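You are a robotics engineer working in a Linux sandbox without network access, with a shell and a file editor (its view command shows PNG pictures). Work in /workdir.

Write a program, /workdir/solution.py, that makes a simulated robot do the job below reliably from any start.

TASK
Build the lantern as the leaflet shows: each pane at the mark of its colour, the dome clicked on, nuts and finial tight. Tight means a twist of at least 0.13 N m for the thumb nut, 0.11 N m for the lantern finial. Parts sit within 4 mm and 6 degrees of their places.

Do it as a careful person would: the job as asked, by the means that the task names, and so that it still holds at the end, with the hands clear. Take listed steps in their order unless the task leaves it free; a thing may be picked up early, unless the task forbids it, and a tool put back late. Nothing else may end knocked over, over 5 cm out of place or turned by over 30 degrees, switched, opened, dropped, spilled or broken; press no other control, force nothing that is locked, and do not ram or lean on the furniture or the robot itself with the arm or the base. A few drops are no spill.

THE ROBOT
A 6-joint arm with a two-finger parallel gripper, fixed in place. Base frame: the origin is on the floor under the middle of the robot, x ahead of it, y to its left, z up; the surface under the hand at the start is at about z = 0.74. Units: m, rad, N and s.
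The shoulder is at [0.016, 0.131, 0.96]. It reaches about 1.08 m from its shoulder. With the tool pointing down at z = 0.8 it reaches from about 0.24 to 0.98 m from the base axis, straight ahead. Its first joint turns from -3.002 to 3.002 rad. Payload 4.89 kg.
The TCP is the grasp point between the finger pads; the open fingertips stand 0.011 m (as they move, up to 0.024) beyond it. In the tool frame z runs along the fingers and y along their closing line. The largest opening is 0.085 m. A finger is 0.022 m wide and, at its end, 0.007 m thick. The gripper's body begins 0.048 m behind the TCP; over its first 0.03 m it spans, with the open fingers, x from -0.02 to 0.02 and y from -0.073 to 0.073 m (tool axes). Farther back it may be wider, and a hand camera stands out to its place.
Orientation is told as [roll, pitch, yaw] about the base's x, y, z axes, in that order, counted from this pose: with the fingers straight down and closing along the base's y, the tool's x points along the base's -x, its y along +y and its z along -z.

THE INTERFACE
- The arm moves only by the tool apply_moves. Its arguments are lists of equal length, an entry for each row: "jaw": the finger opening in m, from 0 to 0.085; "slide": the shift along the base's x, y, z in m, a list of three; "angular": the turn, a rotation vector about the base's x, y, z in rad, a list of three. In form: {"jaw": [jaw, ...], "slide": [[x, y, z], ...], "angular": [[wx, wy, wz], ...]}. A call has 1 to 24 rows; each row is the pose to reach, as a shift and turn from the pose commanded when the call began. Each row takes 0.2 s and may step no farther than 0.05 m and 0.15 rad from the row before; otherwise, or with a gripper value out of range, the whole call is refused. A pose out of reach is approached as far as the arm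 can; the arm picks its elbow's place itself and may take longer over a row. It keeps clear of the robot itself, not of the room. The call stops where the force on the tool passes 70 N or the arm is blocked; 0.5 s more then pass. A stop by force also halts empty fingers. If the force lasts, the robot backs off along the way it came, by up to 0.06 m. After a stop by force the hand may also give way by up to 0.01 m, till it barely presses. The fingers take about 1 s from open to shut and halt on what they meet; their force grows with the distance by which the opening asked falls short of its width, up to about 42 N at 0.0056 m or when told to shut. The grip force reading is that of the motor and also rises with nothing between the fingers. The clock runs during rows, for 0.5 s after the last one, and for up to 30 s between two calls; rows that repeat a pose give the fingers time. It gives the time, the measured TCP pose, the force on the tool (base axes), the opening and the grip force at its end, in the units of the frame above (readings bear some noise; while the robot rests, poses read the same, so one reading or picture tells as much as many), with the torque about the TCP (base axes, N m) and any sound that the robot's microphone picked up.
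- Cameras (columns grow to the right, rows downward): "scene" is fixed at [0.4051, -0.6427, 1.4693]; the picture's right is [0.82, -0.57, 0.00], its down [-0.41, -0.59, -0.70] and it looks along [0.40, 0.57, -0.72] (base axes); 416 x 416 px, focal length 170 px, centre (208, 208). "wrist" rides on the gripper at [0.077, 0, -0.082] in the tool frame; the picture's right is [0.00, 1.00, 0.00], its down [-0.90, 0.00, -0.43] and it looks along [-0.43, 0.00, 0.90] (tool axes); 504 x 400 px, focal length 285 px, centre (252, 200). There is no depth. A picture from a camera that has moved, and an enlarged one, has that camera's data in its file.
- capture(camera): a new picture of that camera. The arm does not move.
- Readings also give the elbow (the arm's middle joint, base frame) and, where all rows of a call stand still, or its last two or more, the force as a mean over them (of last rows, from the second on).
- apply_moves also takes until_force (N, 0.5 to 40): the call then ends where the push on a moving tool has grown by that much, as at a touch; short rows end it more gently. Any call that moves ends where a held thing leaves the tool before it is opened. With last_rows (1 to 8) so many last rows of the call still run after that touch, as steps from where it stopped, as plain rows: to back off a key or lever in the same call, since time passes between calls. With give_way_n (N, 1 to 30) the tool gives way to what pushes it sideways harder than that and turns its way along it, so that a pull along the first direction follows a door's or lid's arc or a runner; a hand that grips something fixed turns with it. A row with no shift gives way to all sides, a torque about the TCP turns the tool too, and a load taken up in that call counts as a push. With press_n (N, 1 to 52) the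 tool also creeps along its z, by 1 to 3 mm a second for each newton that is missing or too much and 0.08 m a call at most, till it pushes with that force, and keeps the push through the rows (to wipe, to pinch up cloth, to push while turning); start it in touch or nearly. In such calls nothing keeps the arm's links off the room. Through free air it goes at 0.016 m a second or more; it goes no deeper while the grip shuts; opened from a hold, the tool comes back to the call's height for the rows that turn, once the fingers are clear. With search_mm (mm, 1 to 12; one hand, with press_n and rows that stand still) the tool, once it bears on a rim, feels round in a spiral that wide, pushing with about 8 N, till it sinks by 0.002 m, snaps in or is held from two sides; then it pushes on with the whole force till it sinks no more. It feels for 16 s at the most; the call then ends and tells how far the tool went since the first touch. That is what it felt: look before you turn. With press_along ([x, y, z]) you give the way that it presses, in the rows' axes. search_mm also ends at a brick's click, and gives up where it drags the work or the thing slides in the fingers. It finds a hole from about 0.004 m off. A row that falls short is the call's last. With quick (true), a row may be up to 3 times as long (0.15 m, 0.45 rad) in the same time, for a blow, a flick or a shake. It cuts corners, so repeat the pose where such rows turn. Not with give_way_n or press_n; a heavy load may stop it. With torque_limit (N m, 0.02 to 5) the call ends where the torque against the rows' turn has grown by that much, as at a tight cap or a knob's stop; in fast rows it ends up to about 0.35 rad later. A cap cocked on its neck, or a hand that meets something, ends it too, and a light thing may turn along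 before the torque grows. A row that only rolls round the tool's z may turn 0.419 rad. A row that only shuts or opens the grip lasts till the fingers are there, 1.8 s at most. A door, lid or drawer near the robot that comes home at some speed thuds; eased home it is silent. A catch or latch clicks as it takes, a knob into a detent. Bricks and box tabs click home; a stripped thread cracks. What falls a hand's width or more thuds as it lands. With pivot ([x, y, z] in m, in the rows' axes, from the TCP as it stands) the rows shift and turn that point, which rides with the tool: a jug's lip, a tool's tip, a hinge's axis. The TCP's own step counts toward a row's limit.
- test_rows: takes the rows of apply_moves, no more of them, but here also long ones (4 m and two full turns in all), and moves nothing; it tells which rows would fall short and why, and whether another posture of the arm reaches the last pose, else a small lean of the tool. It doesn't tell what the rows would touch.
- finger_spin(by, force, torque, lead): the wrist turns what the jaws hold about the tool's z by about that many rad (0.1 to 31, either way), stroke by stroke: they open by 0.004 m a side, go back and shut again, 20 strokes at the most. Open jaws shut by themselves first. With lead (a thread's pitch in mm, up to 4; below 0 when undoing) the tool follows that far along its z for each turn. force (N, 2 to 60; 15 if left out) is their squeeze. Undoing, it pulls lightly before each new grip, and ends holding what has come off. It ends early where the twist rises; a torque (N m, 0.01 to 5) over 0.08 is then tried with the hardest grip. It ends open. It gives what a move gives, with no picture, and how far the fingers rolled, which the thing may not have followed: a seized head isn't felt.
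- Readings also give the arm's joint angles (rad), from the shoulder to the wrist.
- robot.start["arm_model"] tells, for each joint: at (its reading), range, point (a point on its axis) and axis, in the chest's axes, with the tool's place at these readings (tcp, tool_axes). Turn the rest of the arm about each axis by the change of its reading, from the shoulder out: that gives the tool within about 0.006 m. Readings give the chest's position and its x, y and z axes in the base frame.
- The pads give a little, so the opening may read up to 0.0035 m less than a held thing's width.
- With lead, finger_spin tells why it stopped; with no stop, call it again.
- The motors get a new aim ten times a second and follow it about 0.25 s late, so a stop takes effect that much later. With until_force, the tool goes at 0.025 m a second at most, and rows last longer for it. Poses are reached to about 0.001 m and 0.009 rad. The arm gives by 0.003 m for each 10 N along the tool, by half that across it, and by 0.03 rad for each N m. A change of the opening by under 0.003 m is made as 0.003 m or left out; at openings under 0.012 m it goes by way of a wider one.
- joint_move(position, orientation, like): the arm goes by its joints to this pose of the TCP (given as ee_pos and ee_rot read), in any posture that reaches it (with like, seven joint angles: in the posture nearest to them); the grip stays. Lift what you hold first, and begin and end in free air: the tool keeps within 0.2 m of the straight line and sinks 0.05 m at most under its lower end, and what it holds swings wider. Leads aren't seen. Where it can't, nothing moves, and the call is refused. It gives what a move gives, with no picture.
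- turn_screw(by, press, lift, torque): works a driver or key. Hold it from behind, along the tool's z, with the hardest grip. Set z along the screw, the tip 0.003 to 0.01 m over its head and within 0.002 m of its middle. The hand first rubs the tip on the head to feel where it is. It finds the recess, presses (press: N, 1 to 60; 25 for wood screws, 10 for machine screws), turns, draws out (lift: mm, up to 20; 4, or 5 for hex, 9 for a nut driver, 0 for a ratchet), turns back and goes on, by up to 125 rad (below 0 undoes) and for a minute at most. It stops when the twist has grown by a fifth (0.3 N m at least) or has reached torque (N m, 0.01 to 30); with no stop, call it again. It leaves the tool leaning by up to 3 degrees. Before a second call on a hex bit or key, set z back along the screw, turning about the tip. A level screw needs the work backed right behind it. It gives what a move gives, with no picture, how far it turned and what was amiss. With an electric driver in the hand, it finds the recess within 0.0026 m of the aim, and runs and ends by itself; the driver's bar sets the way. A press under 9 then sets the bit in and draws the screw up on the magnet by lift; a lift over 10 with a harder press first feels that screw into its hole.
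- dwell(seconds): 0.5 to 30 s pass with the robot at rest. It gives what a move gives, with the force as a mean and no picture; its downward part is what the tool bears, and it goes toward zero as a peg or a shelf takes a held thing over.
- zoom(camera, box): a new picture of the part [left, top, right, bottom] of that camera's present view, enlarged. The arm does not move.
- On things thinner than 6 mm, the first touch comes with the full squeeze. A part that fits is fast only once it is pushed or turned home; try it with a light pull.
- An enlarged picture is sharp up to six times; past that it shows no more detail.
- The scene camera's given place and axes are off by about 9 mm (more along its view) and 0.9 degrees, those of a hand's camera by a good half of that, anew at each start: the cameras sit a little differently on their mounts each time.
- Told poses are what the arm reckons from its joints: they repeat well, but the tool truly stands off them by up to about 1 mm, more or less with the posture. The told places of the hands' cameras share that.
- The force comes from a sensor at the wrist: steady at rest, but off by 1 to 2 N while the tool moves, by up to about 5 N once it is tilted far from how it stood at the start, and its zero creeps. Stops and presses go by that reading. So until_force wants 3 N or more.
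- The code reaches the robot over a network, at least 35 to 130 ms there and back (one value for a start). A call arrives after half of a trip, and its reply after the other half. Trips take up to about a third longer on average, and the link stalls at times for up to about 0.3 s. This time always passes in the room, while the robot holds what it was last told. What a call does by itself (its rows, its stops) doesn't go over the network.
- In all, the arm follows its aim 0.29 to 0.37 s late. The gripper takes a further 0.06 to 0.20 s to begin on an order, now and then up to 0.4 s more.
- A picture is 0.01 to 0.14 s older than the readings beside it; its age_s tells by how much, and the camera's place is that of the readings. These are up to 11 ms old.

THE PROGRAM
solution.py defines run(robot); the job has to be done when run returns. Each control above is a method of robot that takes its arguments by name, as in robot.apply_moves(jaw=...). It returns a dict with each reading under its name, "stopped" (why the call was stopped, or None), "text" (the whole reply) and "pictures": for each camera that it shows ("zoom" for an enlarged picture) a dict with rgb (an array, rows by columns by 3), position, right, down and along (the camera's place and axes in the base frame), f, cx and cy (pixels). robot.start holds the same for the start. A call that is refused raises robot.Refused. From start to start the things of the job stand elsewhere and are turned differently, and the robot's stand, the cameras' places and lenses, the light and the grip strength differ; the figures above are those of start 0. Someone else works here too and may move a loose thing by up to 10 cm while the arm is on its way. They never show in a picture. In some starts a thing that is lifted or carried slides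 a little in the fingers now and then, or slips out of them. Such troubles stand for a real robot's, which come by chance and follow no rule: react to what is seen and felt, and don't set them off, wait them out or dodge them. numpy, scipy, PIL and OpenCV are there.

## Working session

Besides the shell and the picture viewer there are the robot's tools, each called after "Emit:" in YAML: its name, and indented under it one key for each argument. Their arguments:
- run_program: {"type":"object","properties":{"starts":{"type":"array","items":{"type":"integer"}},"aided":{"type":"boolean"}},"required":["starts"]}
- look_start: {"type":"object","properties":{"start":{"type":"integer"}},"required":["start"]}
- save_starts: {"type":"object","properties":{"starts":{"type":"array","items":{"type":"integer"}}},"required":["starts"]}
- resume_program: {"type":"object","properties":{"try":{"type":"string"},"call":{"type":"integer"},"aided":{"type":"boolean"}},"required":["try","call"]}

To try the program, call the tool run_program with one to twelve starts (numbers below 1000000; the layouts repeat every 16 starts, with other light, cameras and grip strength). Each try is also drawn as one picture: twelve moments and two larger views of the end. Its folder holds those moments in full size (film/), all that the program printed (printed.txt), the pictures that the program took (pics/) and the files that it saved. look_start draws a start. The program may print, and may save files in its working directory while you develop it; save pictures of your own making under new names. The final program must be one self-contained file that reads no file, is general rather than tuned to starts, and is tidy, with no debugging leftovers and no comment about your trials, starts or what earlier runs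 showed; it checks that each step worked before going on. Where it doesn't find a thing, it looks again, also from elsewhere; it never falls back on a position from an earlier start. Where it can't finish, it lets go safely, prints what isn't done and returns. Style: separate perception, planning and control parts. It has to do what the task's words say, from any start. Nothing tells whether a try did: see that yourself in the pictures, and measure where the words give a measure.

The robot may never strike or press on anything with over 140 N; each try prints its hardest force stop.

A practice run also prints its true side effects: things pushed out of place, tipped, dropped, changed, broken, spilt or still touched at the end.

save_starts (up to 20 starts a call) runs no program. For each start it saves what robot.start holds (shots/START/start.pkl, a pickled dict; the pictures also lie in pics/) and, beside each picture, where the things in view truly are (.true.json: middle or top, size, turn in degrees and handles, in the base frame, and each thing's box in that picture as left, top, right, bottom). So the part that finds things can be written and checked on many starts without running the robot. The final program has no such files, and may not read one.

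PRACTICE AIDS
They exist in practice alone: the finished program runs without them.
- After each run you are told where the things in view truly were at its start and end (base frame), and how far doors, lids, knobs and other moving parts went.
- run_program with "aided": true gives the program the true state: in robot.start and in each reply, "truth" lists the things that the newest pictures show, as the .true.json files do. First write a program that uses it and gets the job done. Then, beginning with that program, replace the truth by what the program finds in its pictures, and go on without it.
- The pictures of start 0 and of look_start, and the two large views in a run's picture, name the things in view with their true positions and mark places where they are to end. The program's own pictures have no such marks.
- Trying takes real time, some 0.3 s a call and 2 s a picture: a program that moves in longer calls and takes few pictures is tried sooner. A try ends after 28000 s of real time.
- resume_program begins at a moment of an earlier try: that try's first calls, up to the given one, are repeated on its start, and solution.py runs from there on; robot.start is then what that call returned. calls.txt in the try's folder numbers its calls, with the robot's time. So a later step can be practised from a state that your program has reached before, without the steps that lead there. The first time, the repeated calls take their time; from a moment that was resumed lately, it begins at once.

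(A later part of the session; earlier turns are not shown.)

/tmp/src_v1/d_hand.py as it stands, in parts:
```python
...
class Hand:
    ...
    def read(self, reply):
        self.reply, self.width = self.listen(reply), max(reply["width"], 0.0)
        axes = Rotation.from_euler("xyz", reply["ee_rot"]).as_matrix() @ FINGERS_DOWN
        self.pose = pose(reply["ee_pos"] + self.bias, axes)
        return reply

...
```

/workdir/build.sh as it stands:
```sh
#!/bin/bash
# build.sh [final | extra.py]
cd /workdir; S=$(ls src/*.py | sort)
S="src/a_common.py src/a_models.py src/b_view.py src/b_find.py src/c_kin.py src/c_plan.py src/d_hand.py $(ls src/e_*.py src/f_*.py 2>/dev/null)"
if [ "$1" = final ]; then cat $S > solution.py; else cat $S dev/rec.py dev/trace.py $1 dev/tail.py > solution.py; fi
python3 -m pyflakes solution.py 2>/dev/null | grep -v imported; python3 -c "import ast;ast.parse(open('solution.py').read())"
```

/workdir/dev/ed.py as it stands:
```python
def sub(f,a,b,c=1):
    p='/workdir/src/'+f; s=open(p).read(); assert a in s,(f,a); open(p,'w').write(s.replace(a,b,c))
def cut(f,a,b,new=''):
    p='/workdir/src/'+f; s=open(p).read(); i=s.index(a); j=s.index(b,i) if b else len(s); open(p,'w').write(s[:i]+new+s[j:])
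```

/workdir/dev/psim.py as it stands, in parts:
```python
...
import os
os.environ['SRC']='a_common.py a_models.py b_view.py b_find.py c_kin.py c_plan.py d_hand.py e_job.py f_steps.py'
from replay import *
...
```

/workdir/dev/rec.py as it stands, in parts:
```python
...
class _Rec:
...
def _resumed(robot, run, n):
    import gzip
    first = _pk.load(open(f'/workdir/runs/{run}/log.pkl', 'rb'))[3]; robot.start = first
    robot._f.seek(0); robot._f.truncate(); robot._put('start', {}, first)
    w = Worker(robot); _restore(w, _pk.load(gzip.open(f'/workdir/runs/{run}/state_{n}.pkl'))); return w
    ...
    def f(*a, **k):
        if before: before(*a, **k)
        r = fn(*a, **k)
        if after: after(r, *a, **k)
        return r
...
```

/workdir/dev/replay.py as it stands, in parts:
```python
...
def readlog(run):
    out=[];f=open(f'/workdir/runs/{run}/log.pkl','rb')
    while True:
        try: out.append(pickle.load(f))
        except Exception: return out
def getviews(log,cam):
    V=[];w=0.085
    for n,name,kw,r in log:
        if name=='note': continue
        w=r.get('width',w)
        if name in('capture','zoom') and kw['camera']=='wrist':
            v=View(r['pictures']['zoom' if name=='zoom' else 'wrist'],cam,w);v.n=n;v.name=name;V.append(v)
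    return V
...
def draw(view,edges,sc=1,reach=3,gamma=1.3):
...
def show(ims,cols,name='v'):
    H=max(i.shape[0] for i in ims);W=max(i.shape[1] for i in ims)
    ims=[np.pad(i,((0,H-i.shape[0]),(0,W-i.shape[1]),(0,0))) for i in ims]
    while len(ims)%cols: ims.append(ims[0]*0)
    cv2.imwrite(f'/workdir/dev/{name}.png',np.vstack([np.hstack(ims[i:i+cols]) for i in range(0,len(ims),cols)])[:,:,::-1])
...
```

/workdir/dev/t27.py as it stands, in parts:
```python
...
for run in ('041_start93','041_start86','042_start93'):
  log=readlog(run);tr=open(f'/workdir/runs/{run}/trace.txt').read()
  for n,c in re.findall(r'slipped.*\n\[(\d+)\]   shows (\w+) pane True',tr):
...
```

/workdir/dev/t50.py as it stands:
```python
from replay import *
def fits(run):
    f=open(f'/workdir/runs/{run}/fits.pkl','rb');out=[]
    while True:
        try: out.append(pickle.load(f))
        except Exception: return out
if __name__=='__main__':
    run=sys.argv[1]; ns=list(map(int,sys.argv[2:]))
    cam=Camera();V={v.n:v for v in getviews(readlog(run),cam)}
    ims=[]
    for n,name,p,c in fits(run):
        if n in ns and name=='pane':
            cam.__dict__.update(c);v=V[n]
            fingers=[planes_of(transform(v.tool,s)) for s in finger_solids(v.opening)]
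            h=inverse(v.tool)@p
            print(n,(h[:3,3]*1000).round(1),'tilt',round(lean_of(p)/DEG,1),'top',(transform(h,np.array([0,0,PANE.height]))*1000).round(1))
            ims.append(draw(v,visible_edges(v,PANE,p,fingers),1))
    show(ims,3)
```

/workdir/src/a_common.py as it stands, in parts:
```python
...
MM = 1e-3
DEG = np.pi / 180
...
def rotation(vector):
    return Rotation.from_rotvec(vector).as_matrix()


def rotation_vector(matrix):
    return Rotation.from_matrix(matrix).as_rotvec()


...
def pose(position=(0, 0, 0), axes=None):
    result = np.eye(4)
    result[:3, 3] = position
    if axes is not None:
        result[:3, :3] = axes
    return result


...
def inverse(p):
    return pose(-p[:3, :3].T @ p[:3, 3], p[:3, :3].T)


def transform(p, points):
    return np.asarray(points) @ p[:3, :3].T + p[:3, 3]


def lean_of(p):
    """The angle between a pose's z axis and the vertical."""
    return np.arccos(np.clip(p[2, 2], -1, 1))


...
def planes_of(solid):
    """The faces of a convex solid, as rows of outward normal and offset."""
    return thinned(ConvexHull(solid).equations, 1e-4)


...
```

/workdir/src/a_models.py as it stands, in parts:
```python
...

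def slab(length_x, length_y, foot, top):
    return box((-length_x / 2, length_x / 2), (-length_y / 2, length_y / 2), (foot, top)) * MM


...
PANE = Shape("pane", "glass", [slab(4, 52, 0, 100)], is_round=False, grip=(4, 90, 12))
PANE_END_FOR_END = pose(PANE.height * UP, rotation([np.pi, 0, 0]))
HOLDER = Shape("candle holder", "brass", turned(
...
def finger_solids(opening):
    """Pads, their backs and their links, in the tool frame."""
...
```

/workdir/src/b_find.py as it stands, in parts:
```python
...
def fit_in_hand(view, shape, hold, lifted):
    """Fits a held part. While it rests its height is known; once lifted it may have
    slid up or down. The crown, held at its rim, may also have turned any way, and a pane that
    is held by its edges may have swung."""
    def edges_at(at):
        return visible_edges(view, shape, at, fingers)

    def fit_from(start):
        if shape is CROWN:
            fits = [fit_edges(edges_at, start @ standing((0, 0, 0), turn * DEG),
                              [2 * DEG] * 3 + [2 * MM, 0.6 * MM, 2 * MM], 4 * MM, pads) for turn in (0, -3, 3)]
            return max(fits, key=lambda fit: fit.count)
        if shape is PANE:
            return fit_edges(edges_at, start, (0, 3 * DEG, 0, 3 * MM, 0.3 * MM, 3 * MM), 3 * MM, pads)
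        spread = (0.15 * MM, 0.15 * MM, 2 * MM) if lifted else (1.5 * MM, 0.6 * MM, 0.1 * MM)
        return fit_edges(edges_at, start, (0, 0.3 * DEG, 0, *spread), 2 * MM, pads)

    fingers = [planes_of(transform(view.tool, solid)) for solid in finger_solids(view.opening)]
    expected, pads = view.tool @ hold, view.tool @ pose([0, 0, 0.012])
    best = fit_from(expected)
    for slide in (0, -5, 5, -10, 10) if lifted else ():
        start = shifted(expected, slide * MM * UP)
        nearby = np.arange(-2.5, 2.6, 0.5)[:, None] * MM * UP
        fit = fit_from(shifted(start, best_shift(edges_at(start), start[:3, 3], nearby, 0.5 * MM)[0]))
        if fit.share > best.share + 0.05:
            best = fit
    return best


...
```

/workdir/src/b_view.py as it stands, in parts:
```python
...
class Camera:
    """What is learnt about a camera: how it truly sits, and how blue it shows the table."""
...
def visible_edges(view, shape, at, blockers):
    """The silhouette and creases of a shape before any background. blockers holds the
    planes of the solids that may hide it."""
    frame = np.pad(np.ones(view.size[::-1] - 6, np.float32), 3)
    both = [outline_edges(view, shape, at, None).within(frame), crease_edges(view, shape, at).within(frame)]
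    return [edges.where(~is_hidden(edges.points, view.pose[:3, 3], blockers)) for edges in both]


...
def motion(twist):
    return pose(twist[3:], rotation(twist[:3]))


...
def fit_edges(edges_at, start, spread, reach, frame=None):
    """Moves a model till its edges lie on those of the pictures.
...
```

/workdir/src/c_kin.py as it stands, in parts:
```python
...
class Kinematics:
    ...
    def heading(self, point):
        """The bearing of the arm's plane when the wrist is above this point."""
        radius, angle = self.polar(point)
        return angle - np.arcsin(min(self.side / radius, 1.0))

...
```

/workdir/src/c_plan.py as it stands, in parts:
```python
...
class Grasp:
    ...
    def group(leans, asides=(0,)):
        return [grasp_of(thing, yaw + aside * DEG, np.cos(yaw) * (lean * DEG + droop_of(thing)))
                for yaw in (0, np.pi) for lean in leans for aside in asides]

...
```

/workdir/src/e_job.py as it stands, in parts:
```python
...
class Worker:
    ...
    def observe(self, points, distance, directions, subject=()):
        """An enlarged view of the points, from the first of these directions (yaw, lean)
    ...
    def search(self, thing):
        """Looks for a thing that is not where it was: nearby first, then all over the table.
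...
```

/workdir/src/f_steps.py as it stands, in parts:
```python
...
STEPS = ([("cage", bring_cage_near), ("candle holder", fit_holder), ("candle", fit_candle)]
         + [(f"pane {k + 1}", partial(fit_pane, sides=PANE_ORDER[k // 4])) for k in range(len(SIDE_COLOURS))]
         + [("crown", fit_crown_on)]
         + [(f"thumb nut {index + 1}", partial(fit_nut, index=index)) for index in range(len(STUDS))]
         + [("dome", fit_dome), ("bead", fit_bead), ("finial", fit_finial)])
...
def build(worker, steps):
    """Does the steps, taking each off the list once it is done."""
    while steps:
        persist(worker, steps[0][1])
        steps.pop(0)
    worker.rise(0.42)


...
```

View /workdir/dev/v.png

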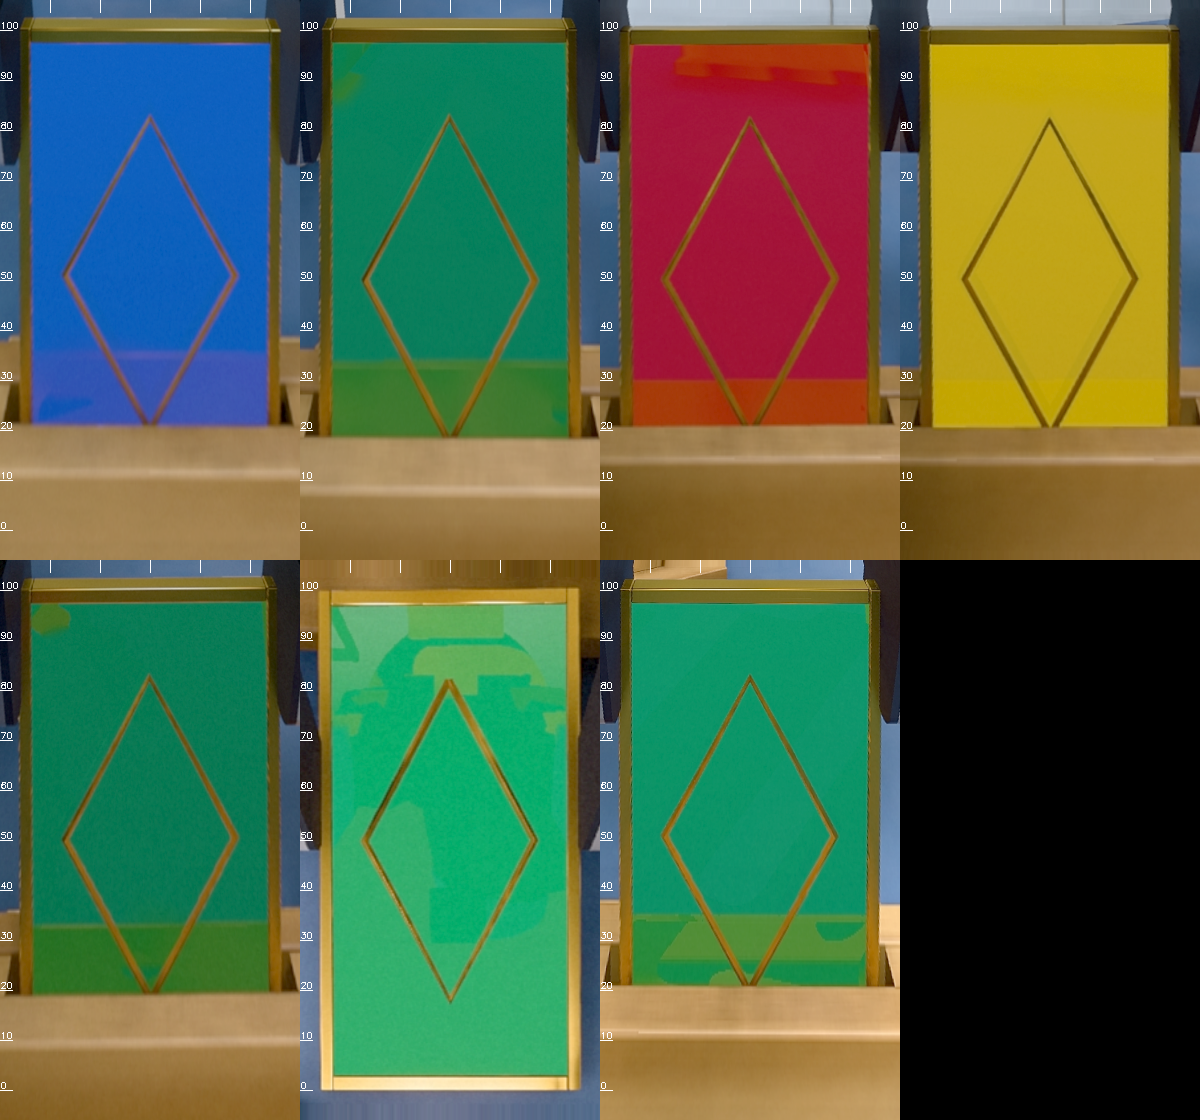

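```bash
cd /workdir/dev && cp -r ../src /tmp/src_v2 && python3 - <<'EOF'
from ed import *
sub('a_models.py','''def slab(length_x''','''def on_both_faces(thickness, *outlines):
    """Closed lines on the two faces of an upright plate, from their (y, z) corners in mm."""
    return [np.array([(side * thickness / 2, y, z) for y, z in corners + corners[:1]]) * MM
            for corners in outlines for side in (1, -1)]


def slab(length_x''')
sub('a_models.py','''PANE_END_FOR_END =''','''# Seen from close by, a pane also shows the border of its glass and the two edges of a brass diamond.
GLAZED_PANE = replace(PANE, creases=on_both_faces(
    4, [(-23.5, 3), (23.5, 3), (23.5, 97), (-23.5, 97)],
    *[[(-y, 50), (0, 50 - z), (y, 50), (0, 50 + z)] for y, z in ((17.8, 33.2), (16.4, 30.6))]))
PANE_END_FOR_END =''')
sub('b_find.py','''        return visible_edges(view, shape, at, fingers)
''','''        return visible_edges(view, GLAZED_PANE if shape is PANE else shape, at, fingers)
''')
EOF
cat > t52.py <<'EOF'
from t50 import *
import re
ims=[]
for run in sys.argv[1:]:
    tr=open(f'/workdir/runs/{run}/trace.txt').read().splitlines()
    cam=Camera();V={v.n:v for v in getviews(readlog(run),cam)}
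    F={n:(p,c) for n,name,p,c in fits(run) if name=='pane'}
    hold=None;print('==',run)
    for l in tr:
        n=int(l[1:l.index(']')])
        if 'grasp' in l and 'pane' in l: hold=None
        if 'hold pane' in l:
            p,c=F[n];cam.__dict__.update(c);v=V[n];old=inverse(v.tool)@p
            first=hold is None
            if first:
                d=np.array(re.search(r'pane \[(.*?)\] r\[(.*?)\]',l).group(1).split(),float)*MM
                r=np.array(re.search(r'pane \[(.*?)\] r\[(.*?)\]',l).group(2).split(),float)*DEG
                hold=pose(old[:3,3]-d,rotation(-r)@old[:3,:3])
            t=time.time();f=fit_in_hand(v,PANE,hold,not first);new=inverse(v.tool)@f.pose
            dn=f.pose[:3,3]-p[:3,3]
            print(n,'first' if first else '     ','chg',((new-hold)[:3,3]*1000).round(1),'r',round(rotation_vector(new[:3,:3]@hold[:3,:3].T)[1]/DEG,1),f'{f.share:.2f} {f.count}','tilt',round(lean_of(f.pose)/DEG,1),'new-old across',round(dn@p[:3,0]*1000,1),'z',round(dn[2]*1000,1),f'{time.time()-t:.1f}s')
            hold=new;last=dn[2]
            fingers=[planes_of(transform(v.tool,s)) for s in finger_solids(v.opening)]
            ims.append(draw(v,visible_edges(v,GLAZED_PANE,f.pose,fingers),1))
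        elif 'lower' in l and hold is not None:
            h=float(l.split()[2]);print('      lower',h,'-> with new',round(h+last*1000,1))
show(ims[:9],3)
EOF
python3 t52.py 064_start165 060_start122 060_start128 063_start137 063_start143 063_start149 063_start151 063_start154 064_start160 064_start169
```

```text
== 064_start165
295 first chg [0.2 0.  0.5] r 0.3 0.72 628 tilt 0.2 new-old across -1.0 z 1.1 0.0s
300       chg [ 0.9 -0.   5. ] r -0.5 0.81 661 tilt 1.8 new-old across -1.0 z 1.7 0.2s
      lower 20.7 -> with new 22.4
308       chg [ 0.2 -0.   0. ] r 0.1 0.84 734 tilt 1.7 new-old across -1.7 z 4.6 0.2s
      lower 17.5 -> with new 22.1
318       chg [ 0.8 -0.   2.6] r 0.0 0.83 713 tilt 2.0 new-old across -1.2 z 7.1 0.3s
      lower -6.9 -> with new 0.2
328       chg [-0.7  0.   7.3] r -1.2 0.90 758 tilt 2.7 new-old across -1.8 z 7.5 0.3s
      lower 14.5 -> with new 22.0
336       chg [-0.2  0.  -0.4] r -0.3 0.91 738 tilt 2.1 new-old across 0.1 z -1.5 0.3s
      lower 1.8 -> with new 0.3
== 060_start122
278 first chg [-0.2  0.1  1.1] r -0.0 0.78 657 tilt 0.1 new-old across 0.7 z 1.0 0.0s
283       chg [0.1 0.  0.1] r 0.1 0.91 766 tilt 1.1 new-old across 0.4 z 6.2 0.2s
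      lower -6.6 -> with new -0.4
294       chg [ 0.2 -0.  -0.3] r 0.2 0.96 764 tilt 1.0 new-old across 0.4 z -2.6 0.3s
      lower 2.5 -> with new -0.1
== 060_start128
208 first chg [-0.1 -0.4  1.3] r -0.2 0.80 665 tilt 0.2 new-old across -0.5 z -0.1 0.0s
213       chg [ 0.2 -0.1  0.1] r 0.2 0.95 816 tilt 0.9 new-old across 0.5 z -4.1 0.2s
      lower 3.4 -> with new -0.7
248 first chg [ 0.7 -0.5  1.4] r 0.6 0.77 628 tilt 0.4 new-old across 1.0 z 0.4 0.0s
253       chg [-0.3 -0.1 -0. ] r -0.5 0.96 775 tilt 2.1 new-old across 0.6 z -3.6 0.3s
      lower 3.1 -> with new -0.5
288 first chg [ 0.5 -0.4  1.2] r 0.4 0.78 634 tilt 0.4 new-old across 0.9 z 0.4 0.0s
293       chg [-0. -0. -0.] r -0.0 0.93 757 tilt 1.4 new-old across 0.4 z -2.7 0.2s
      lower 2.1 -> with new -0.6
330 first chg [ 0.1 -0.7  0.9] r 0.5 0.76 612 tilt 0.7 new-old across -0.1 z 0.2 0.0s
337       chg [-0.3 -0.1  0.4] r -0.4 0.94 761 tilt 0.8 new-old across -1.1 z 3.2 0.2s
      lower -3.7 -> with new -0.5
== 063_start137
305 first chg [-0.3  0.1  0.7] r 0.2 0.69 596 tilt 0.4 new-old across -0.0 z 0.6 0.0s
310       chg [-0.3  0.  -0. ] r -0.3 0.79 690 tilt 0.6 new-old across 1.0 z -4.7 0.2s
      lower 4.3 -> with new -0.4
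== 063_start143
231 first chg [-0.6  0.2  0.4] r 0.1 0.80 680 tilt 0.5 new-old across 0.8 z 0.6 0.0s
236       chg [-0.3  0.   0. ] r -0.2 0.95 799 tilt 1.3 new-old across 0.7 z -4.3 0.2s
      lower 7.0 -> with new 2.7
== 063_start149
274 first chg [ 0.4 -0.4  0.8] r 0.2 0.76 635 tilt 0.1 new-old across -1.5 z 1.0 0.0s
279       chg [-0.  -0.   0.1] r -0.0 0.89 735 tilt 1.8 new-old across -0.6 z -3.0 0.2s
      lower 3.1 -> with new 0.1
== 063_start151
345 first chg [0.3 0.1 0.3] r -0.6 1.00 823 tilt 85.2 new-old across 0.0 z 0.0 0.0s
390 first chg [-1.7 -0.4  1. ] r -0.8 0.70 644 tilt 67.8 new-old across 0.6 z 0.4 0.0s
398       chg [-0.6  0.1  0.1] r -0.2 0.68 625 tilt 0.5 new-old across 1.2 z 1.3 0.3s
      lower 19.9 -> with new 21.2
408       chg [-5.2 -0.1  3.3] r 0.8 0.50 461 tilt 0.2 new-old across 4.0 z -1.4 0.3s
      lower -1.5 -> with new -2.9
== 063_start154
278 first chg [-0.7 -0.1  0.8] r -0.0 0.78 664 tilt 0.3 new-old across 1.4 z 0.9 0.0s
283       chg [-0.  -0.   0.1] r 0.0 0.91 775 tilt 1.2 new-old across 0.8 z 5.9 0.2s
      lower -5.8 -> with new 0.1
== 064_start160
209 first chg [-0.7 -0.3  1.1] r -0.2 0.79 657 tilt 0.2 new-old across -0.0 z 0.2 0.0s
214       chg [ 1.  -0.1  3.8] r 0.1 0.89 723 tilt 0.2 new-old across -0.9 z -0.3 0.3s
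      lower 21.7 -> with new 21.4
222       chg [ 0.1 -0.   0. ] r 0.1 0.95 812 tilt 0.9 new-old across -1.0 z -0.5 0.2s
      lower 0.1 -> with new -0.4
259 first chg [-0.1 -0.4  0.5] r 0.4 0.76 615 tilt 0.4 new-old across 1.5 z 0.5 0.0s
264       chg [-0.2 -0.   0.1] r -0.3 0.96 761 tilt 2.2 new-old across 1.7 z 1.6 0.2s
      lower 20.2 -> with new 21.8
272       chg [ 0.  0. -0.] r -0.0 0.96 770 tilt 2.3 new-old across 2.1 z 1.7 0.3s
      lower 20.1 -> with new 21.8
      lower -1.9 -> with new -0.2
313 first chg [-0.  -0.3  0.8] r 0.4 0.75 601 tilt 0.5 new-old across 1.5 z 0.4 0.0s
318       chg [-0.  -0.   0.1] r -0.0 0.93 744 tilt 1.9 new-old across 1.7 z 0.6 0.2s
      lower 21.0 -> with new 21.6
326       chg [ 0.1 -0.  -0. ] r 0.1 0.94 749 tilt 1.9 new-old across 2.2 z 0.6 0.2s
      lower -0.8 -> with new -0.2
362 first chg [ 0.7 -0.3  0.4] r 1.1 0.73 581 tilt 0.9 new-old across 0.9 z 0.2 0.0s
367       chg [-0.5  0.   0.3] r -0.8 0.93 739 tilt 2.0 new-old across 0.8 z -3.8 0.2s
      lower 3.6 -> with new -0.2
== 064_start169
294 first chg [ 0.2 -0.2  0.7] r 0.1 0.71 594 tilt 0.1 new-old across 1.2 z 1.1 0.0s
299       chg [ 0.  -0.   0.1] r 0.1 0.89 745 tilt 1.5 new-old across 1.2 z 6.3 0.2s
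      lower -6.3 -> with new 0.0
310       chg [-1.2  0.1  5.9] r -1.5 0.89 741 tilt 3.2 new-old across -0.1 z -2.5 0.2s
      lower 2.4 -> with new -0.1
```

View /workdir/dev/v.png

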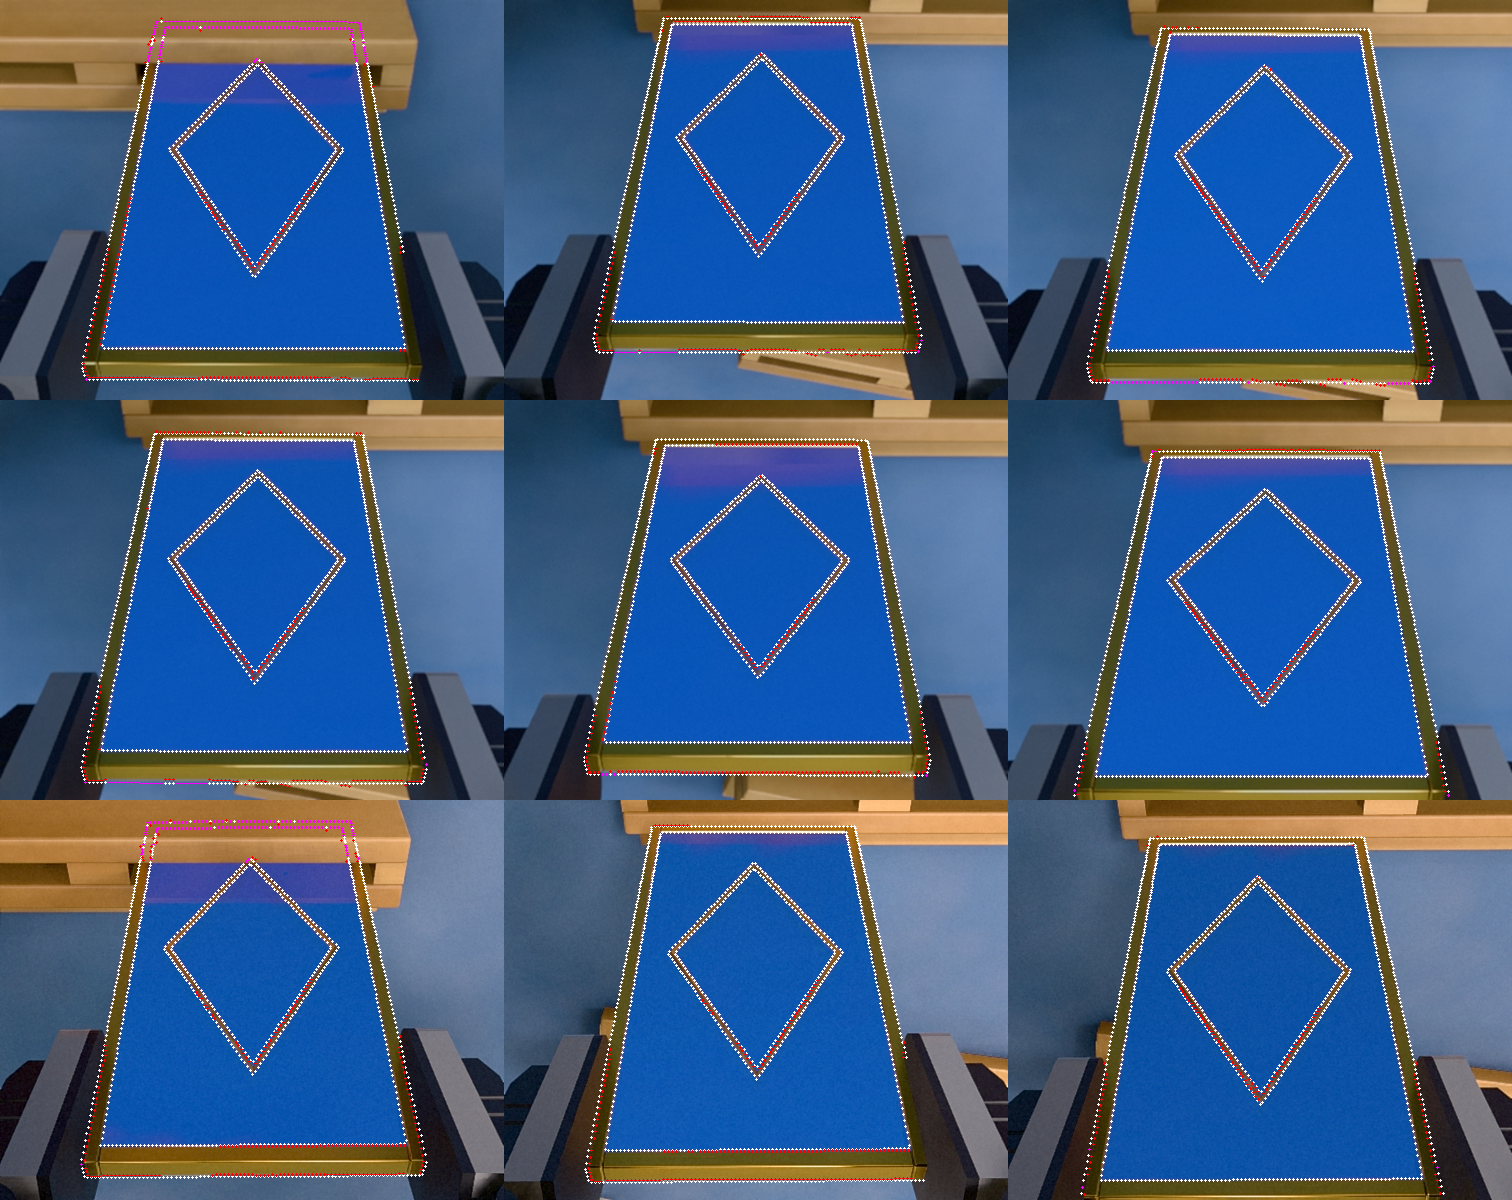

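```bash
cd /workdir/dev && python3 t52.py 063_start151 >/dev/null; awk -F'[][]' '$2>=335 && $2<=415' ../runs/063_start151/trace.txt | cut -c1-150
```

```text
[337]   found green pane [0.608 0.266 0.743] upright False
[337]   grasp green pane [0.608 0.266 0.743] lean 65 w 52
[340]   refit green pane [0.5 0.1 0. ] r[ 0.  -0.  -0.2] 1.00 229
[345]   hold pane [0.2 0.1 0.3] r[-0.  -0.5  0. ] 1.00 287 w52.2
[347] TROUBLE a part slipped out of the fingers
[350]   refit green pane [ 1.  -2.9  0. ] r[0.  0.  0.1] 0.10 25
[350]   shows green pane False
[352]   refit green pane [3.2 0.5 0. ] r[-0.  -0.  -0.6] 0.14 30
[352]   shows green pane False
[352]   SEARCH green pane
[380]   found green pane [0.646 0.251 0.744] upright False
[380]   grasp green pane [0.646 0.251 0.744] lean 75 w 52
[384]   refit green pane [ 3.2 -0.3  0. ] r[-0.  -0.   0.3] 0.74 181
[390]   hold pane [-1.2 -0.4  1.5] r[-0.  -0.3 -0. ] 0.77 249 w52.2
[394]   refit rack [0. 0. 0.] r[ 0.  0. -2.] 0.00 0
[396]   refit rack [ 0. -0.  0.] r[0. 0. 0.] 0.99 158
[398]   hold pane [-2.   0.   1.1] r[0.  0.4 0. ] 0.67 213 w52.2
[401]   lower 19.9 [-2.2  1.8 -3.2]
[404]   refit rack [0. 0. 0.] r[ 0.  0. -2.] 0.00 0
[406]   refit rack [-1.2  0.4  0. ] r[0. 0. 1.] 1.00 171
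[408]   hold pane [-2.   0.4  5.2] r[0.  2.9 0. ] 0.88 287 w52.2
[411]   lower -1.5 [-2.2  2.1 -0.4]
[413]   grasp green pane [0.55  0.233 0.749] lean 0 w 4
```

View /workdir/dev/v.png

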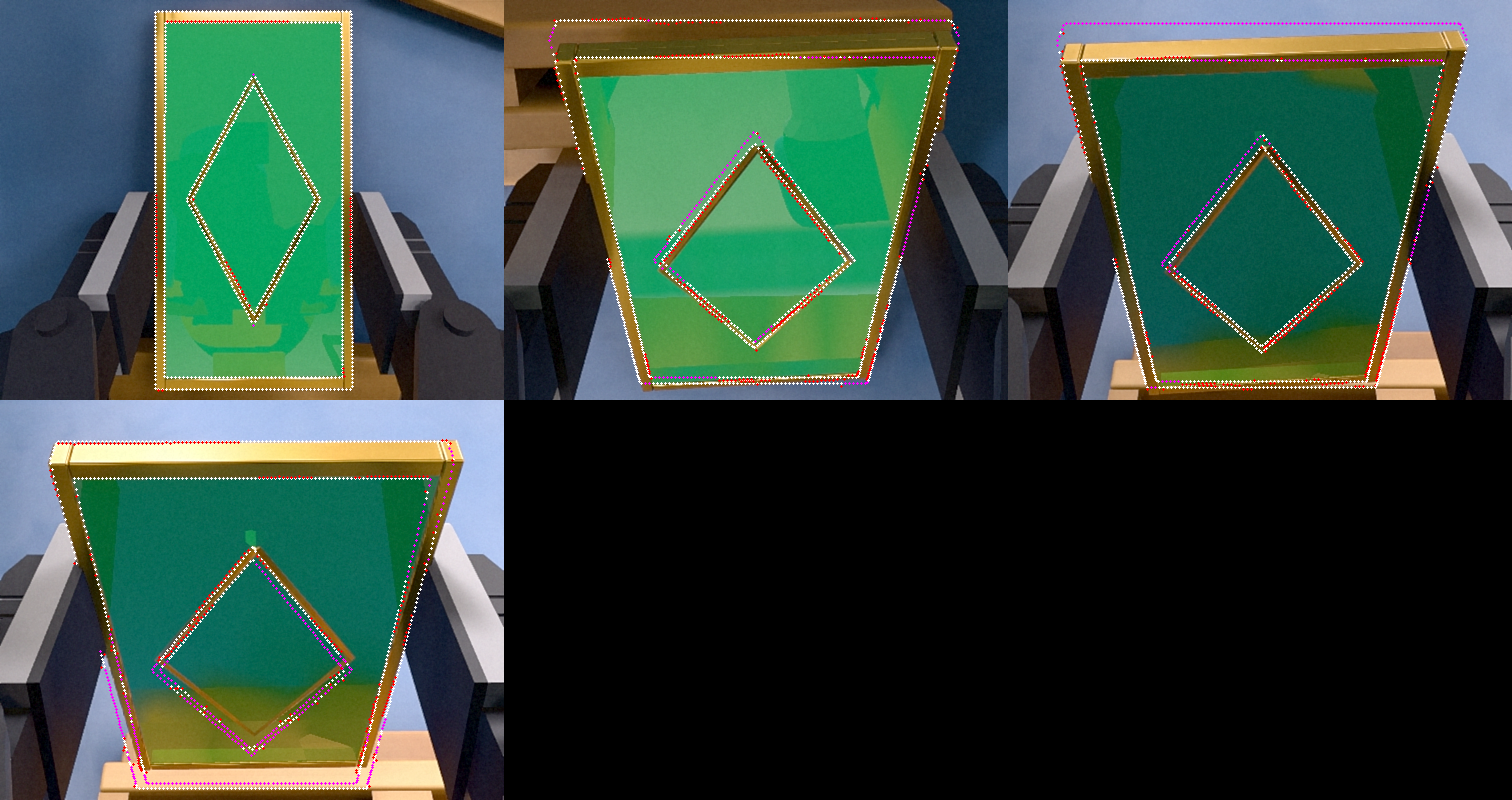

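```bash
cd /workdir/dev && python3 - <<'EOF'
from ed import *
sub('b_find.py','''        if shape is PANE:
            return fit_edges(edges_at, start, (0, 3 * DEG, 0, 3 * MM, 0.3 * MM, 3 * MM), 3 * MM, pads)
''','''        if shape is PANE:
            hinge = pose(pads[:3, 3], start[:3, :3])
            fits = [fit_edges(edges_at, hinge @ motion(np.r_[0, swing * DEG, 0, 0, 0, 0]) @ inverse(hinge) @ start,
                              (0, 3 * DEG, DEG, 3 * MM, 0.3 * MM, 3 * MM), 3 * MM, hinge) for swing in (0, -5, 5)]
            return max(fits, key=lambda fit: fit.count)
''')
sub('b_find.py','''is held by its edges may have swung."""''','''is held by its edges may have swung and rolled."""''')
EOF
sed -i "s/round(rotation_vector(new\[:3,:3\]@hold\[:3,:3\].T)\[1\]\/DEG,1)/(rotation_vector(hold[:3,:3].T@new[:3,:3])[1:]\/DEG).round(1)/" t52.py
python3 t52.py 063_start151 064_start165 060_start122 060_start128 063_start137 063_start143 063_start149 063_start154 064_start160 064_start169
```

```text
== 063_start151
345 first chg [0.3 0.1 0.3] r [ 0.6 -0.2] 1.00 823 tilt 85.2 new-old across 0.0 z 0.0 0.1s
390 first chg [-1.1  0.2 -0. ] r [-1.4  2.5] 0.76 721 tilt 68.4 new-old across 1.4 z 1.5 0.1s
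398       chg [-2.5 -0.1  2.8] r [1.6 0.5] 0.86 779 tilt 0.7 new-old across -0.1 z -0.5 0.8s
      lower 19.9 -> with new 19.4
408       chg [-1.3  0.   4.9] r [ 2.7 -1.9] 0.87 770 tilt 3.3 new-old across 0.0 z 0.3 0.8s
      lower -1.5 -> with new -1.2
== 064_start165
295 first chg [0.2 0.1 0.5] r [-0.3 -0.3] 0.73 617 tilt 0.2 new-old across -0.9 z 1.1 0.1s
300       chg [ 1.3 -0.   5.5] r [-0.1  0.1] 0.90 739 tilt 1.2 new-old across -0.7 z 1.2 0.7s
      lower 20.7 -> with new 21.9
308       chg [-0.3  0.  -0.4] r [ 0.6 -0.1] 0.85 726 tilt 1.8 new-old across -1.8 z 4.7 0.7s
      lower 17.5 -> with new 22.2
318       chg [ 0.8 -0.   2.6] r [-0.1  0. ] 0.84 717 tilt 2.1 new-old across -1.2 z 7.1 0.7s
      lower -6.9 -> with new 0.2
328       chg [-1.1  0.   7.3] r [ 1.5 -0.2] 0.89 744 tilt 3.1 new-old across -2.2 z 7.6 0.8s
      lower 14.5 -> with new 22.1
336       chg [ 0.1 -0.  -0.4] r [-0.   0.4] 0.92 738 tilt 2.1 new-old across 0.1 z -1.5 0.8s
      lower 1.8 -> with new 0.3
== 060_start122
278 first chg [-0.2  0.1  1. ] r [-0.  -0.4] 0.76 645 tilt 0.1 new-old across 0.7 z 1.1 0.1s
283       chg [0.1 0.  0.1] r [ 0.1 -0.3] 0.90 761 tilt 1.1 new-old across 0.4 z 6.2 0.7s
      lower -6.6 -> with new -0.4
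294       chg [ 0.2 -0.  -0.3] r [0.2 0.2] 0.97 773 tilt 1.0 new-old across 0.3 z -2.6 0.7s
      lower 2.5 -> with new -0.1
== 060_start128
208 first chg [-0.1 -0.4  1.3] r [-0.2 -0.2] 0.77 647 tilt 0.2 new-old across -0.5 z -0.0 0.1s
213       chg [ 0.2 -0.   0.1] r [ 0.2 -0. ] 0.93 794 tilt 0.9 new-old across 0.5 z -4.1 0.7s
      lower 3.4 -> with new -0.7
248 first chg [ 0.7 -0.4  1.4] r [ 0.6 -0.4] 0.77 626 tilt 0.3 new-old across 1.1 z 0.4 0.1s
253       chg [-0.3 -0.1 -0. ] r [-0.5 -0.1] 0.95 774 tilt 2.1 new-old across 0.6 z -3.6 0.7s
      lower 3.1 -> with new -0.5
288 first chg [ 0.6 -0.4  1.2] r [ 0.6 -0.4] 0.78 633 tilt 0.5 new-old across 0.8 z 0.4 0.1s
293       chg [ 0.4 -0.  -0.1] r [ 0.6 -0. ] 0.96 785 tilt 0.6 new-old across -0.1 z -2.9 0.7s
      lower 2.1 -> with new -0.8
330 first chg [-0.2 -0.7  1.1] r [ 0.2 -0.6] 0.78 622 tilt 0.5 new-old across 0.1 z 0.2 0.1s
337       chg [ 0.  -0.1  0.1] r [ 0. -0.] 0.96 776 tilt 0.7 new-old across -1.2 z 3.2 0.6s
      lower -3.7 -> with new -0.5
== 063_start137
305 first chg [-0.3  0.1  0.7] r [0.2 0. ] 0.69 598 tilt 0.4 new-old across -0.0 z 0.6 0.1s
310       chg [0.1 0.  0.1] r [ 0.2 -0.2] 0.82 721 tilt 0.1 new-old across 0.6 z -4.9 0.6s
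      lower 4.3 -> with new -0.6
== 063_start143
231 first chg [-0.6  0.2  0.3] r [0.1 0. ] 0.81 683 tilt 0.4 new-old across 0.9 z 0.6 0.1s
236       chg [-0.2  0.   0.1] r [-0.2 -0.1] 0.96 803 tilt 1.3 new-old across 0.7 z -4.3 0.7s
      lower 7.0 -> with new 2.7
== 063_start149
274 first chg [ 0.4 -0.3  0.8] r [-0.3 -0.5] 0.78 654 tilt 0.2 new-old across -1.4 z 1.0 0.1s
279       chg [-0.1 -0.  -0. ] r [ 0.1 -0.2] 0.90 747 tilt 1.8 new-old across -0.6 z -3.0 0.6s
      lower 3.1 -> with new 0.1
== 063_start154
278 first chg [-0.7 -0.1  0.8] r [-0.  -0.3] 0.77 656 tilt 0.3 new-old across 1.4 z 0.9 0.1s
283       chg [-0.  -0.   0.1] r [ 0. -0.] 0.92 777 tilt 1.2 new-old across 0.8 z 5.9 0.7s
      lower -5.8 -> with new 0.1
== 064_start160
209 first chg [-0.7 -0.3  1.1] r [-0.2 -0.5] 0.80 661 tilt 0.2 new-old across -0.1 z 0.2 0.1s
214       chg [ 1.  -0.1  3.7] r [ 0.  -0.1] 0.88 716 tilt 0.2 new-old across -1.0 z -0.2 0.7s
      lower 21.7 -> with new 21.5
222       chg [-0.1 -0.  -0. ] r [-0.2  0.2] 0.91 772 tilt 0.7 new-old across -0.9 z -0.3 0.7s
      lower 0.1 -> with new -0.2
259 first chg [-0.2 -0.4  0.5] r [ 0.2 -0. ] 0.77 618 tilt 0.2 new-old across 1.6 z 0.6 0.1s
264       chg [-0.1 -0.   0. ] r [-0.1  0. ] 0.96 763 tilt 2.3 new-old across 1.7 z 1.7 0.7s
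      lower 20.2 -> with new 21.9
272       chg [0. 0. 0.] r [ 0.1 -0. ] 0.96 770 tilt 2.3 new-old across 2.1 z 1.7 0.7s
      lower 20.1 -> with new 21.8
      lower -1.9 -> with new -0.2
313 first chg [-0.1 -0.3  0.8] r [ 0.3 -0.2] 0.75 603 tilt 0.4 new-old across 1.6 z 0.5 0.1s
318       chg [ 0.1 -0.   0.1] r [ 0.1 -0. ] 0.93 745 tilt 1.9 new-old across 1.7 z 0.6 0.6s
      lower 21.0 -> with new 21.6
326       chg [ 0.1 -0.  -0. ] r [0.1 0. ] 0.94 747 tilt 1.9 new-old across 2.1 z 0.6 0.7s
      lower -0.8 -> with new -0.2
362 first chg [ 1.  -0.3  0.2] r [ 1.7 -0.1] 0.76 606 tilt 1.5 new-old across 0.5 z 0.2 0.1s
367       chg [-0.9  0.   0.5] r [-1.4 -0.1] 0.93 739 tilt 2.0 new-old across 0.8 z -3.8 0.7s
      lower 3.6 -> with new -0.2
== 064_start169
294 first chg [ 0.2 -0.2  0.8] r [ 0.1 -0.4] 0.73 613 tilt 0.1 new-old across 1.3 z 1.1 0.1s
299       chg [ 0.  -0.   0.1] r [ 0. -0.] 0.88 737 tilt 1.5 new-old across 1.3 z 6.3 0.7s
      lower -6.3 -> with new 0.0
310       chg [-1.2  0.1  5.9] r [-1.4  0.1] 0.92 760 tilt 3.2 new-old across -0.0 z -2.5 0.7s
      lower 2.4 -> with new -0.1
```

View /workdir/dev/v.png

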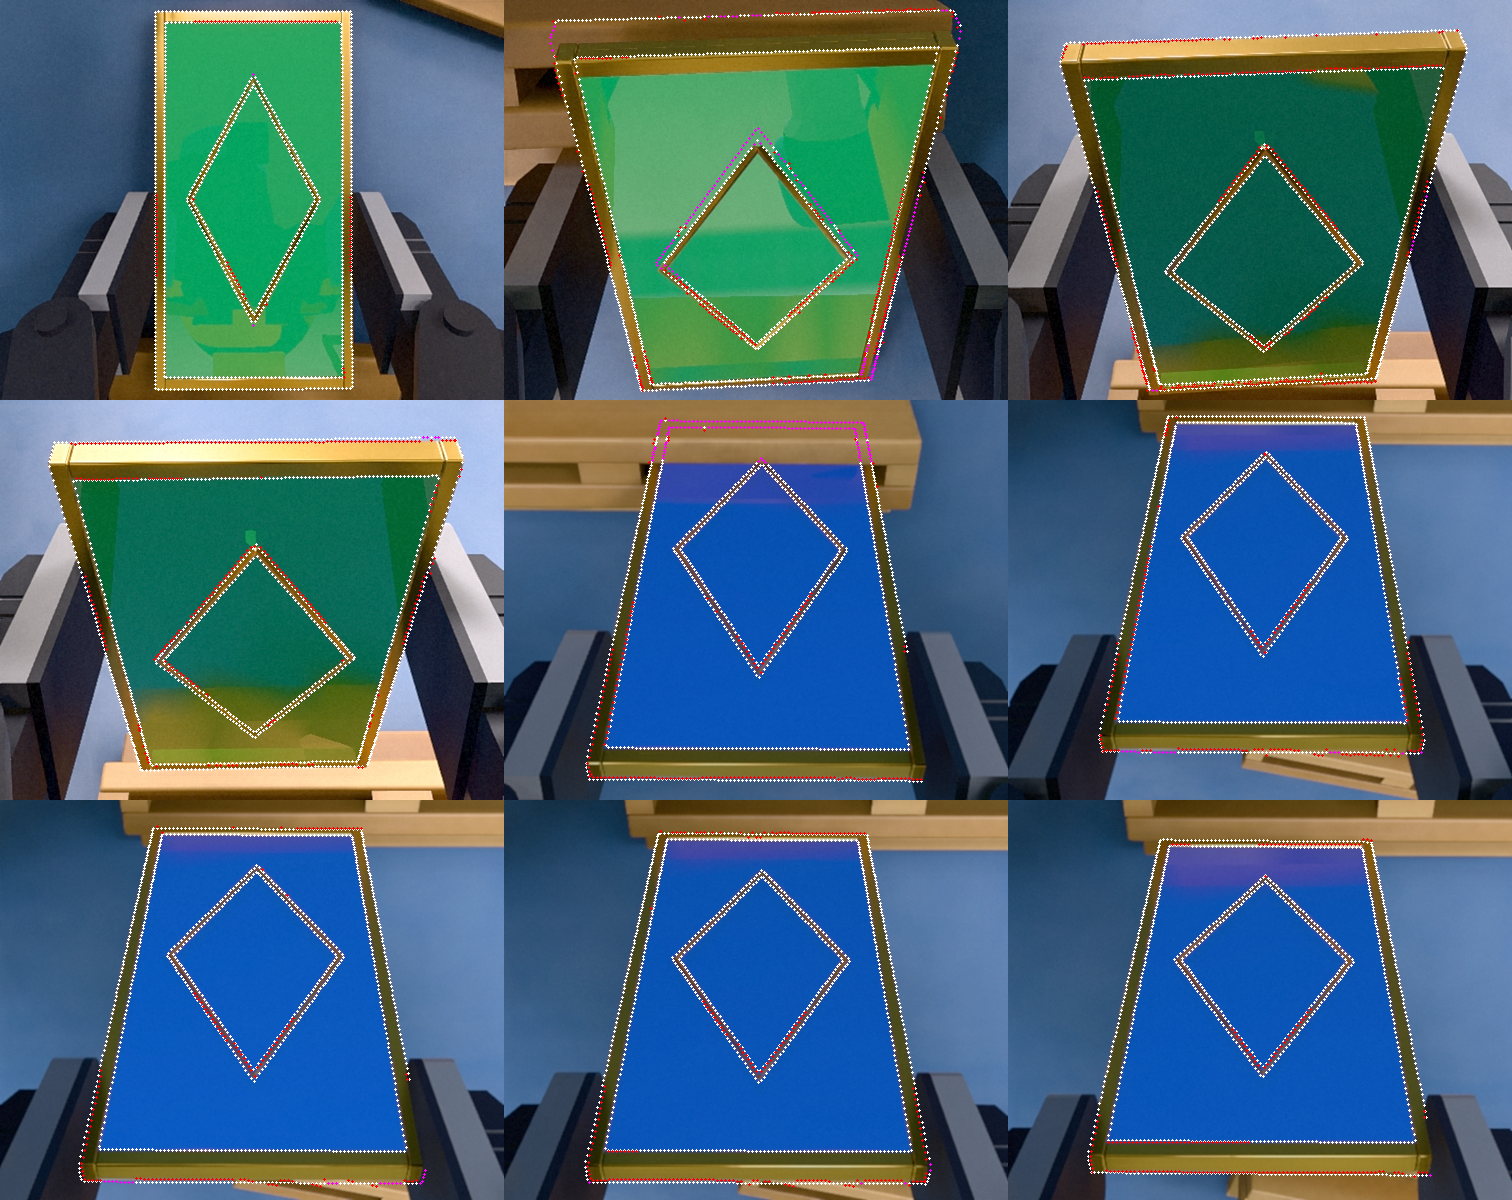

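```bash
cd /workdir && cat dev/x13.py; cat dev/tail.py; cat dev/rec.py; grep -- '---' runs/064_start160/trace.txt | head -14
```

```text
def run(robot):
    now = robot.start
    w = _resumed(robot, '060_start126', 309); w.hand.jaw = 0.0; w.hand.read(now); _N[0] = 320
    sc = w.scene; sc.floor.walls; sc.floor.inside; sc.floor.bare |= sc.floor.footprint(solids_of(sc.things), 9 * MM)
    t = next_part(w, NUT); w.grasp = grasp_of(t, 0, 0); sc.held, sc.hold = t, inverse(w.grasp.tool)
    w.recover()
    for t in (t, t, sc.all(FINIAL)[0], sc.all(FINIAL)[0], sc.all(BEAD)[0]):
        b = t.middle
        try: w.draw_out(t); _p('after stroke', _mm(t.middle - b), t.upright)
        except Trouble: pass
_run = run
def run(robot):
    try: _run(_Rec(robot)); _p('END')
    except Exception: _p(''.join(l for l in _tb.format_exc().splitlines(True) if not l.startswith('    '))[-700:]); print('exception')


import pickle as _pk, time as _tm, os as _os, traceback as _tb
np.set_printoptions(precision=4, suppress=True, linewidth=170)
_N = [0]; _T = {}
class _Rec:
    def __init__(s, robot):
        s._r = robot; s.start = robot.start; s.Refused = robot.Refused
        s._f = open('log.pkl', 'wb'); s._put('start', {}, robot.start)
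    def _put(s, name, kw, r):
        _pk.dump((_N[0], name, kw, r), s._f); s._f.flush()
        if r.get('truth'): _T['now'] = r['truth']; _T.setdefault('all', {}).update({(t['name'], tuple(t['centre'])): t for t in r['truth']})
    def __getattr__(s, name):
        fn = getattr(s._r, name)
        def call(**kw):
            r = fn(**kw); _N[0] += 1; s._put(name, kw, r); return r
        return call
_SH = {s.name: s for s in (LEAFLET, STUD, CAGE, CROWN, RACK, PANE, HOLDER, CANDLE, NUT, BEAD, FINIAL, DOME)}
def _state(w):
    sc = w.scene; ix = lambda t: None if t is None else sc.things.index(t)
    fl = None if sc.floor is None else dict(sc.floor.__dict__)
    return dict(things=[(t.shape.name, t.pose, t.colour, ix(t.seat)) for t in sc.things], held=ix(sc.held), hold=sc.hold,
                height=sc.height, floor=fl, camera=dict(w.camera.__dict__), bias=w.hand.bias, jaw=w.hand.jaw, catch=w.hand.catch, reply=w.hand.reply, n=_N[0], grasp=w.grasp and dict(w.grasp.__dict__))
def _restore(w, d):
    sc = w.scene; sc.things = [Thing(_SH[n], p, c) for n, p, c, _ in d['things']]
    for t, e in zip(sc.things, d['things']): t.seat = None if e[3] is None else sc.things[e[3]]
    sc.held = None if d['held'] is None else sc.things[d['held']]; sc.hold = d['hold']; sc.height = d['height']
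    sc.floor = FloorMap([], sc.height); sc.floor.__dict__.update(d['floor'] or {}); w.camera.__dict__.update(d['camera'])
    for k in ('walls', 'leaflet', 'top', 'inside', 'covered'): sc.floor.__dict__.pop(k, None)
    w.grasp = d.get('grasp') and Grasp(**{k: v for k, v in d['grasp'].items() if k != 'play'})
    w.hand.catch = d.get('catch'); w.hand.bias = d['bias']; w.hand.jaw = d['jaw']; w.hand.read(d['reply']); _N[0] = d['n']
def _save(w, label):
    import gzip
    _pk.dump(_state(w), gzip.open(f'state_{_N[0]}.pkl', 'wb', 1)); print(f'--- [{_N[0]}] t={w.hand.reply["time_s"]:.0f} {label}')
def _resumed(robot, run, n):
    import gzip
    first = _pk.load(open(f'/workdir/runs/{run}/log.pkl', 'rb'))[3]; robot.start = first
    robot._f.seek(0); robot._f.truncate(); robot._put('start', {}, first)
    w = Worker(robot); _restore(w, _pk.load(gzip.open(f'/workdir/runs/{run}/state_{n}.pkl'))); return w
def _wrap(cls, name, before=None, after=None):
    holder = cls if cls is not None else None
    fn = getattr(cls, name) if cls is not None else globals()[name]
    def f(*a, **k):
        if before: before(*a, **k)
        r = fn(*a, **k)
        if after: after(r, *a, **k)
        return r
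    setattr(cls, name, f) if cls is not None else globals().__setitem__(name, f)
[0] --- t=0 []
[74] --- t=158 [(0, 'cage')]
[74] --- t=158 [(1, 'candle holder')]
[94] --- t=190 [(2, 'candle')]
[115] --- t=224 [(3, 'pane 1')]
[138] --- t=272 [(4, 'pane 2')]
[158] --- t=314 [(5, 'pane 3')]
[179] --- t=359 [(6, 'pane 4')]
[199] --- t=404 [(7, 'pane 5')]
[249] --- t=494 [(8, 'pane 6')]
[303] --- t=590 [(9, 'pane 7')]
[353] --- t=680 [(10, 'pane 8')]
[396] --- t=762 [(11, 'crown')]
[417] --- t=799 [(12, 'thumb nut 1')]
```

```bash
cd /workdir && cat > dev/x14.py <<'EOF'
def run(robot):
    w = _resumed(robot, '064_start160', 199)
    build(w, list(STEPS[7:11]))
    cage = w.scene.cage
    for turn in (-0.9, 0.9):
        w.observe(cage.vertices, 0.36, [(w.kinematics.heading(cage.position) + turn, lean) for lean in (0.1, 0.3)], w.scene.things)
EOF
./build.sh dev/x14.py
```

```text
(no output)
```

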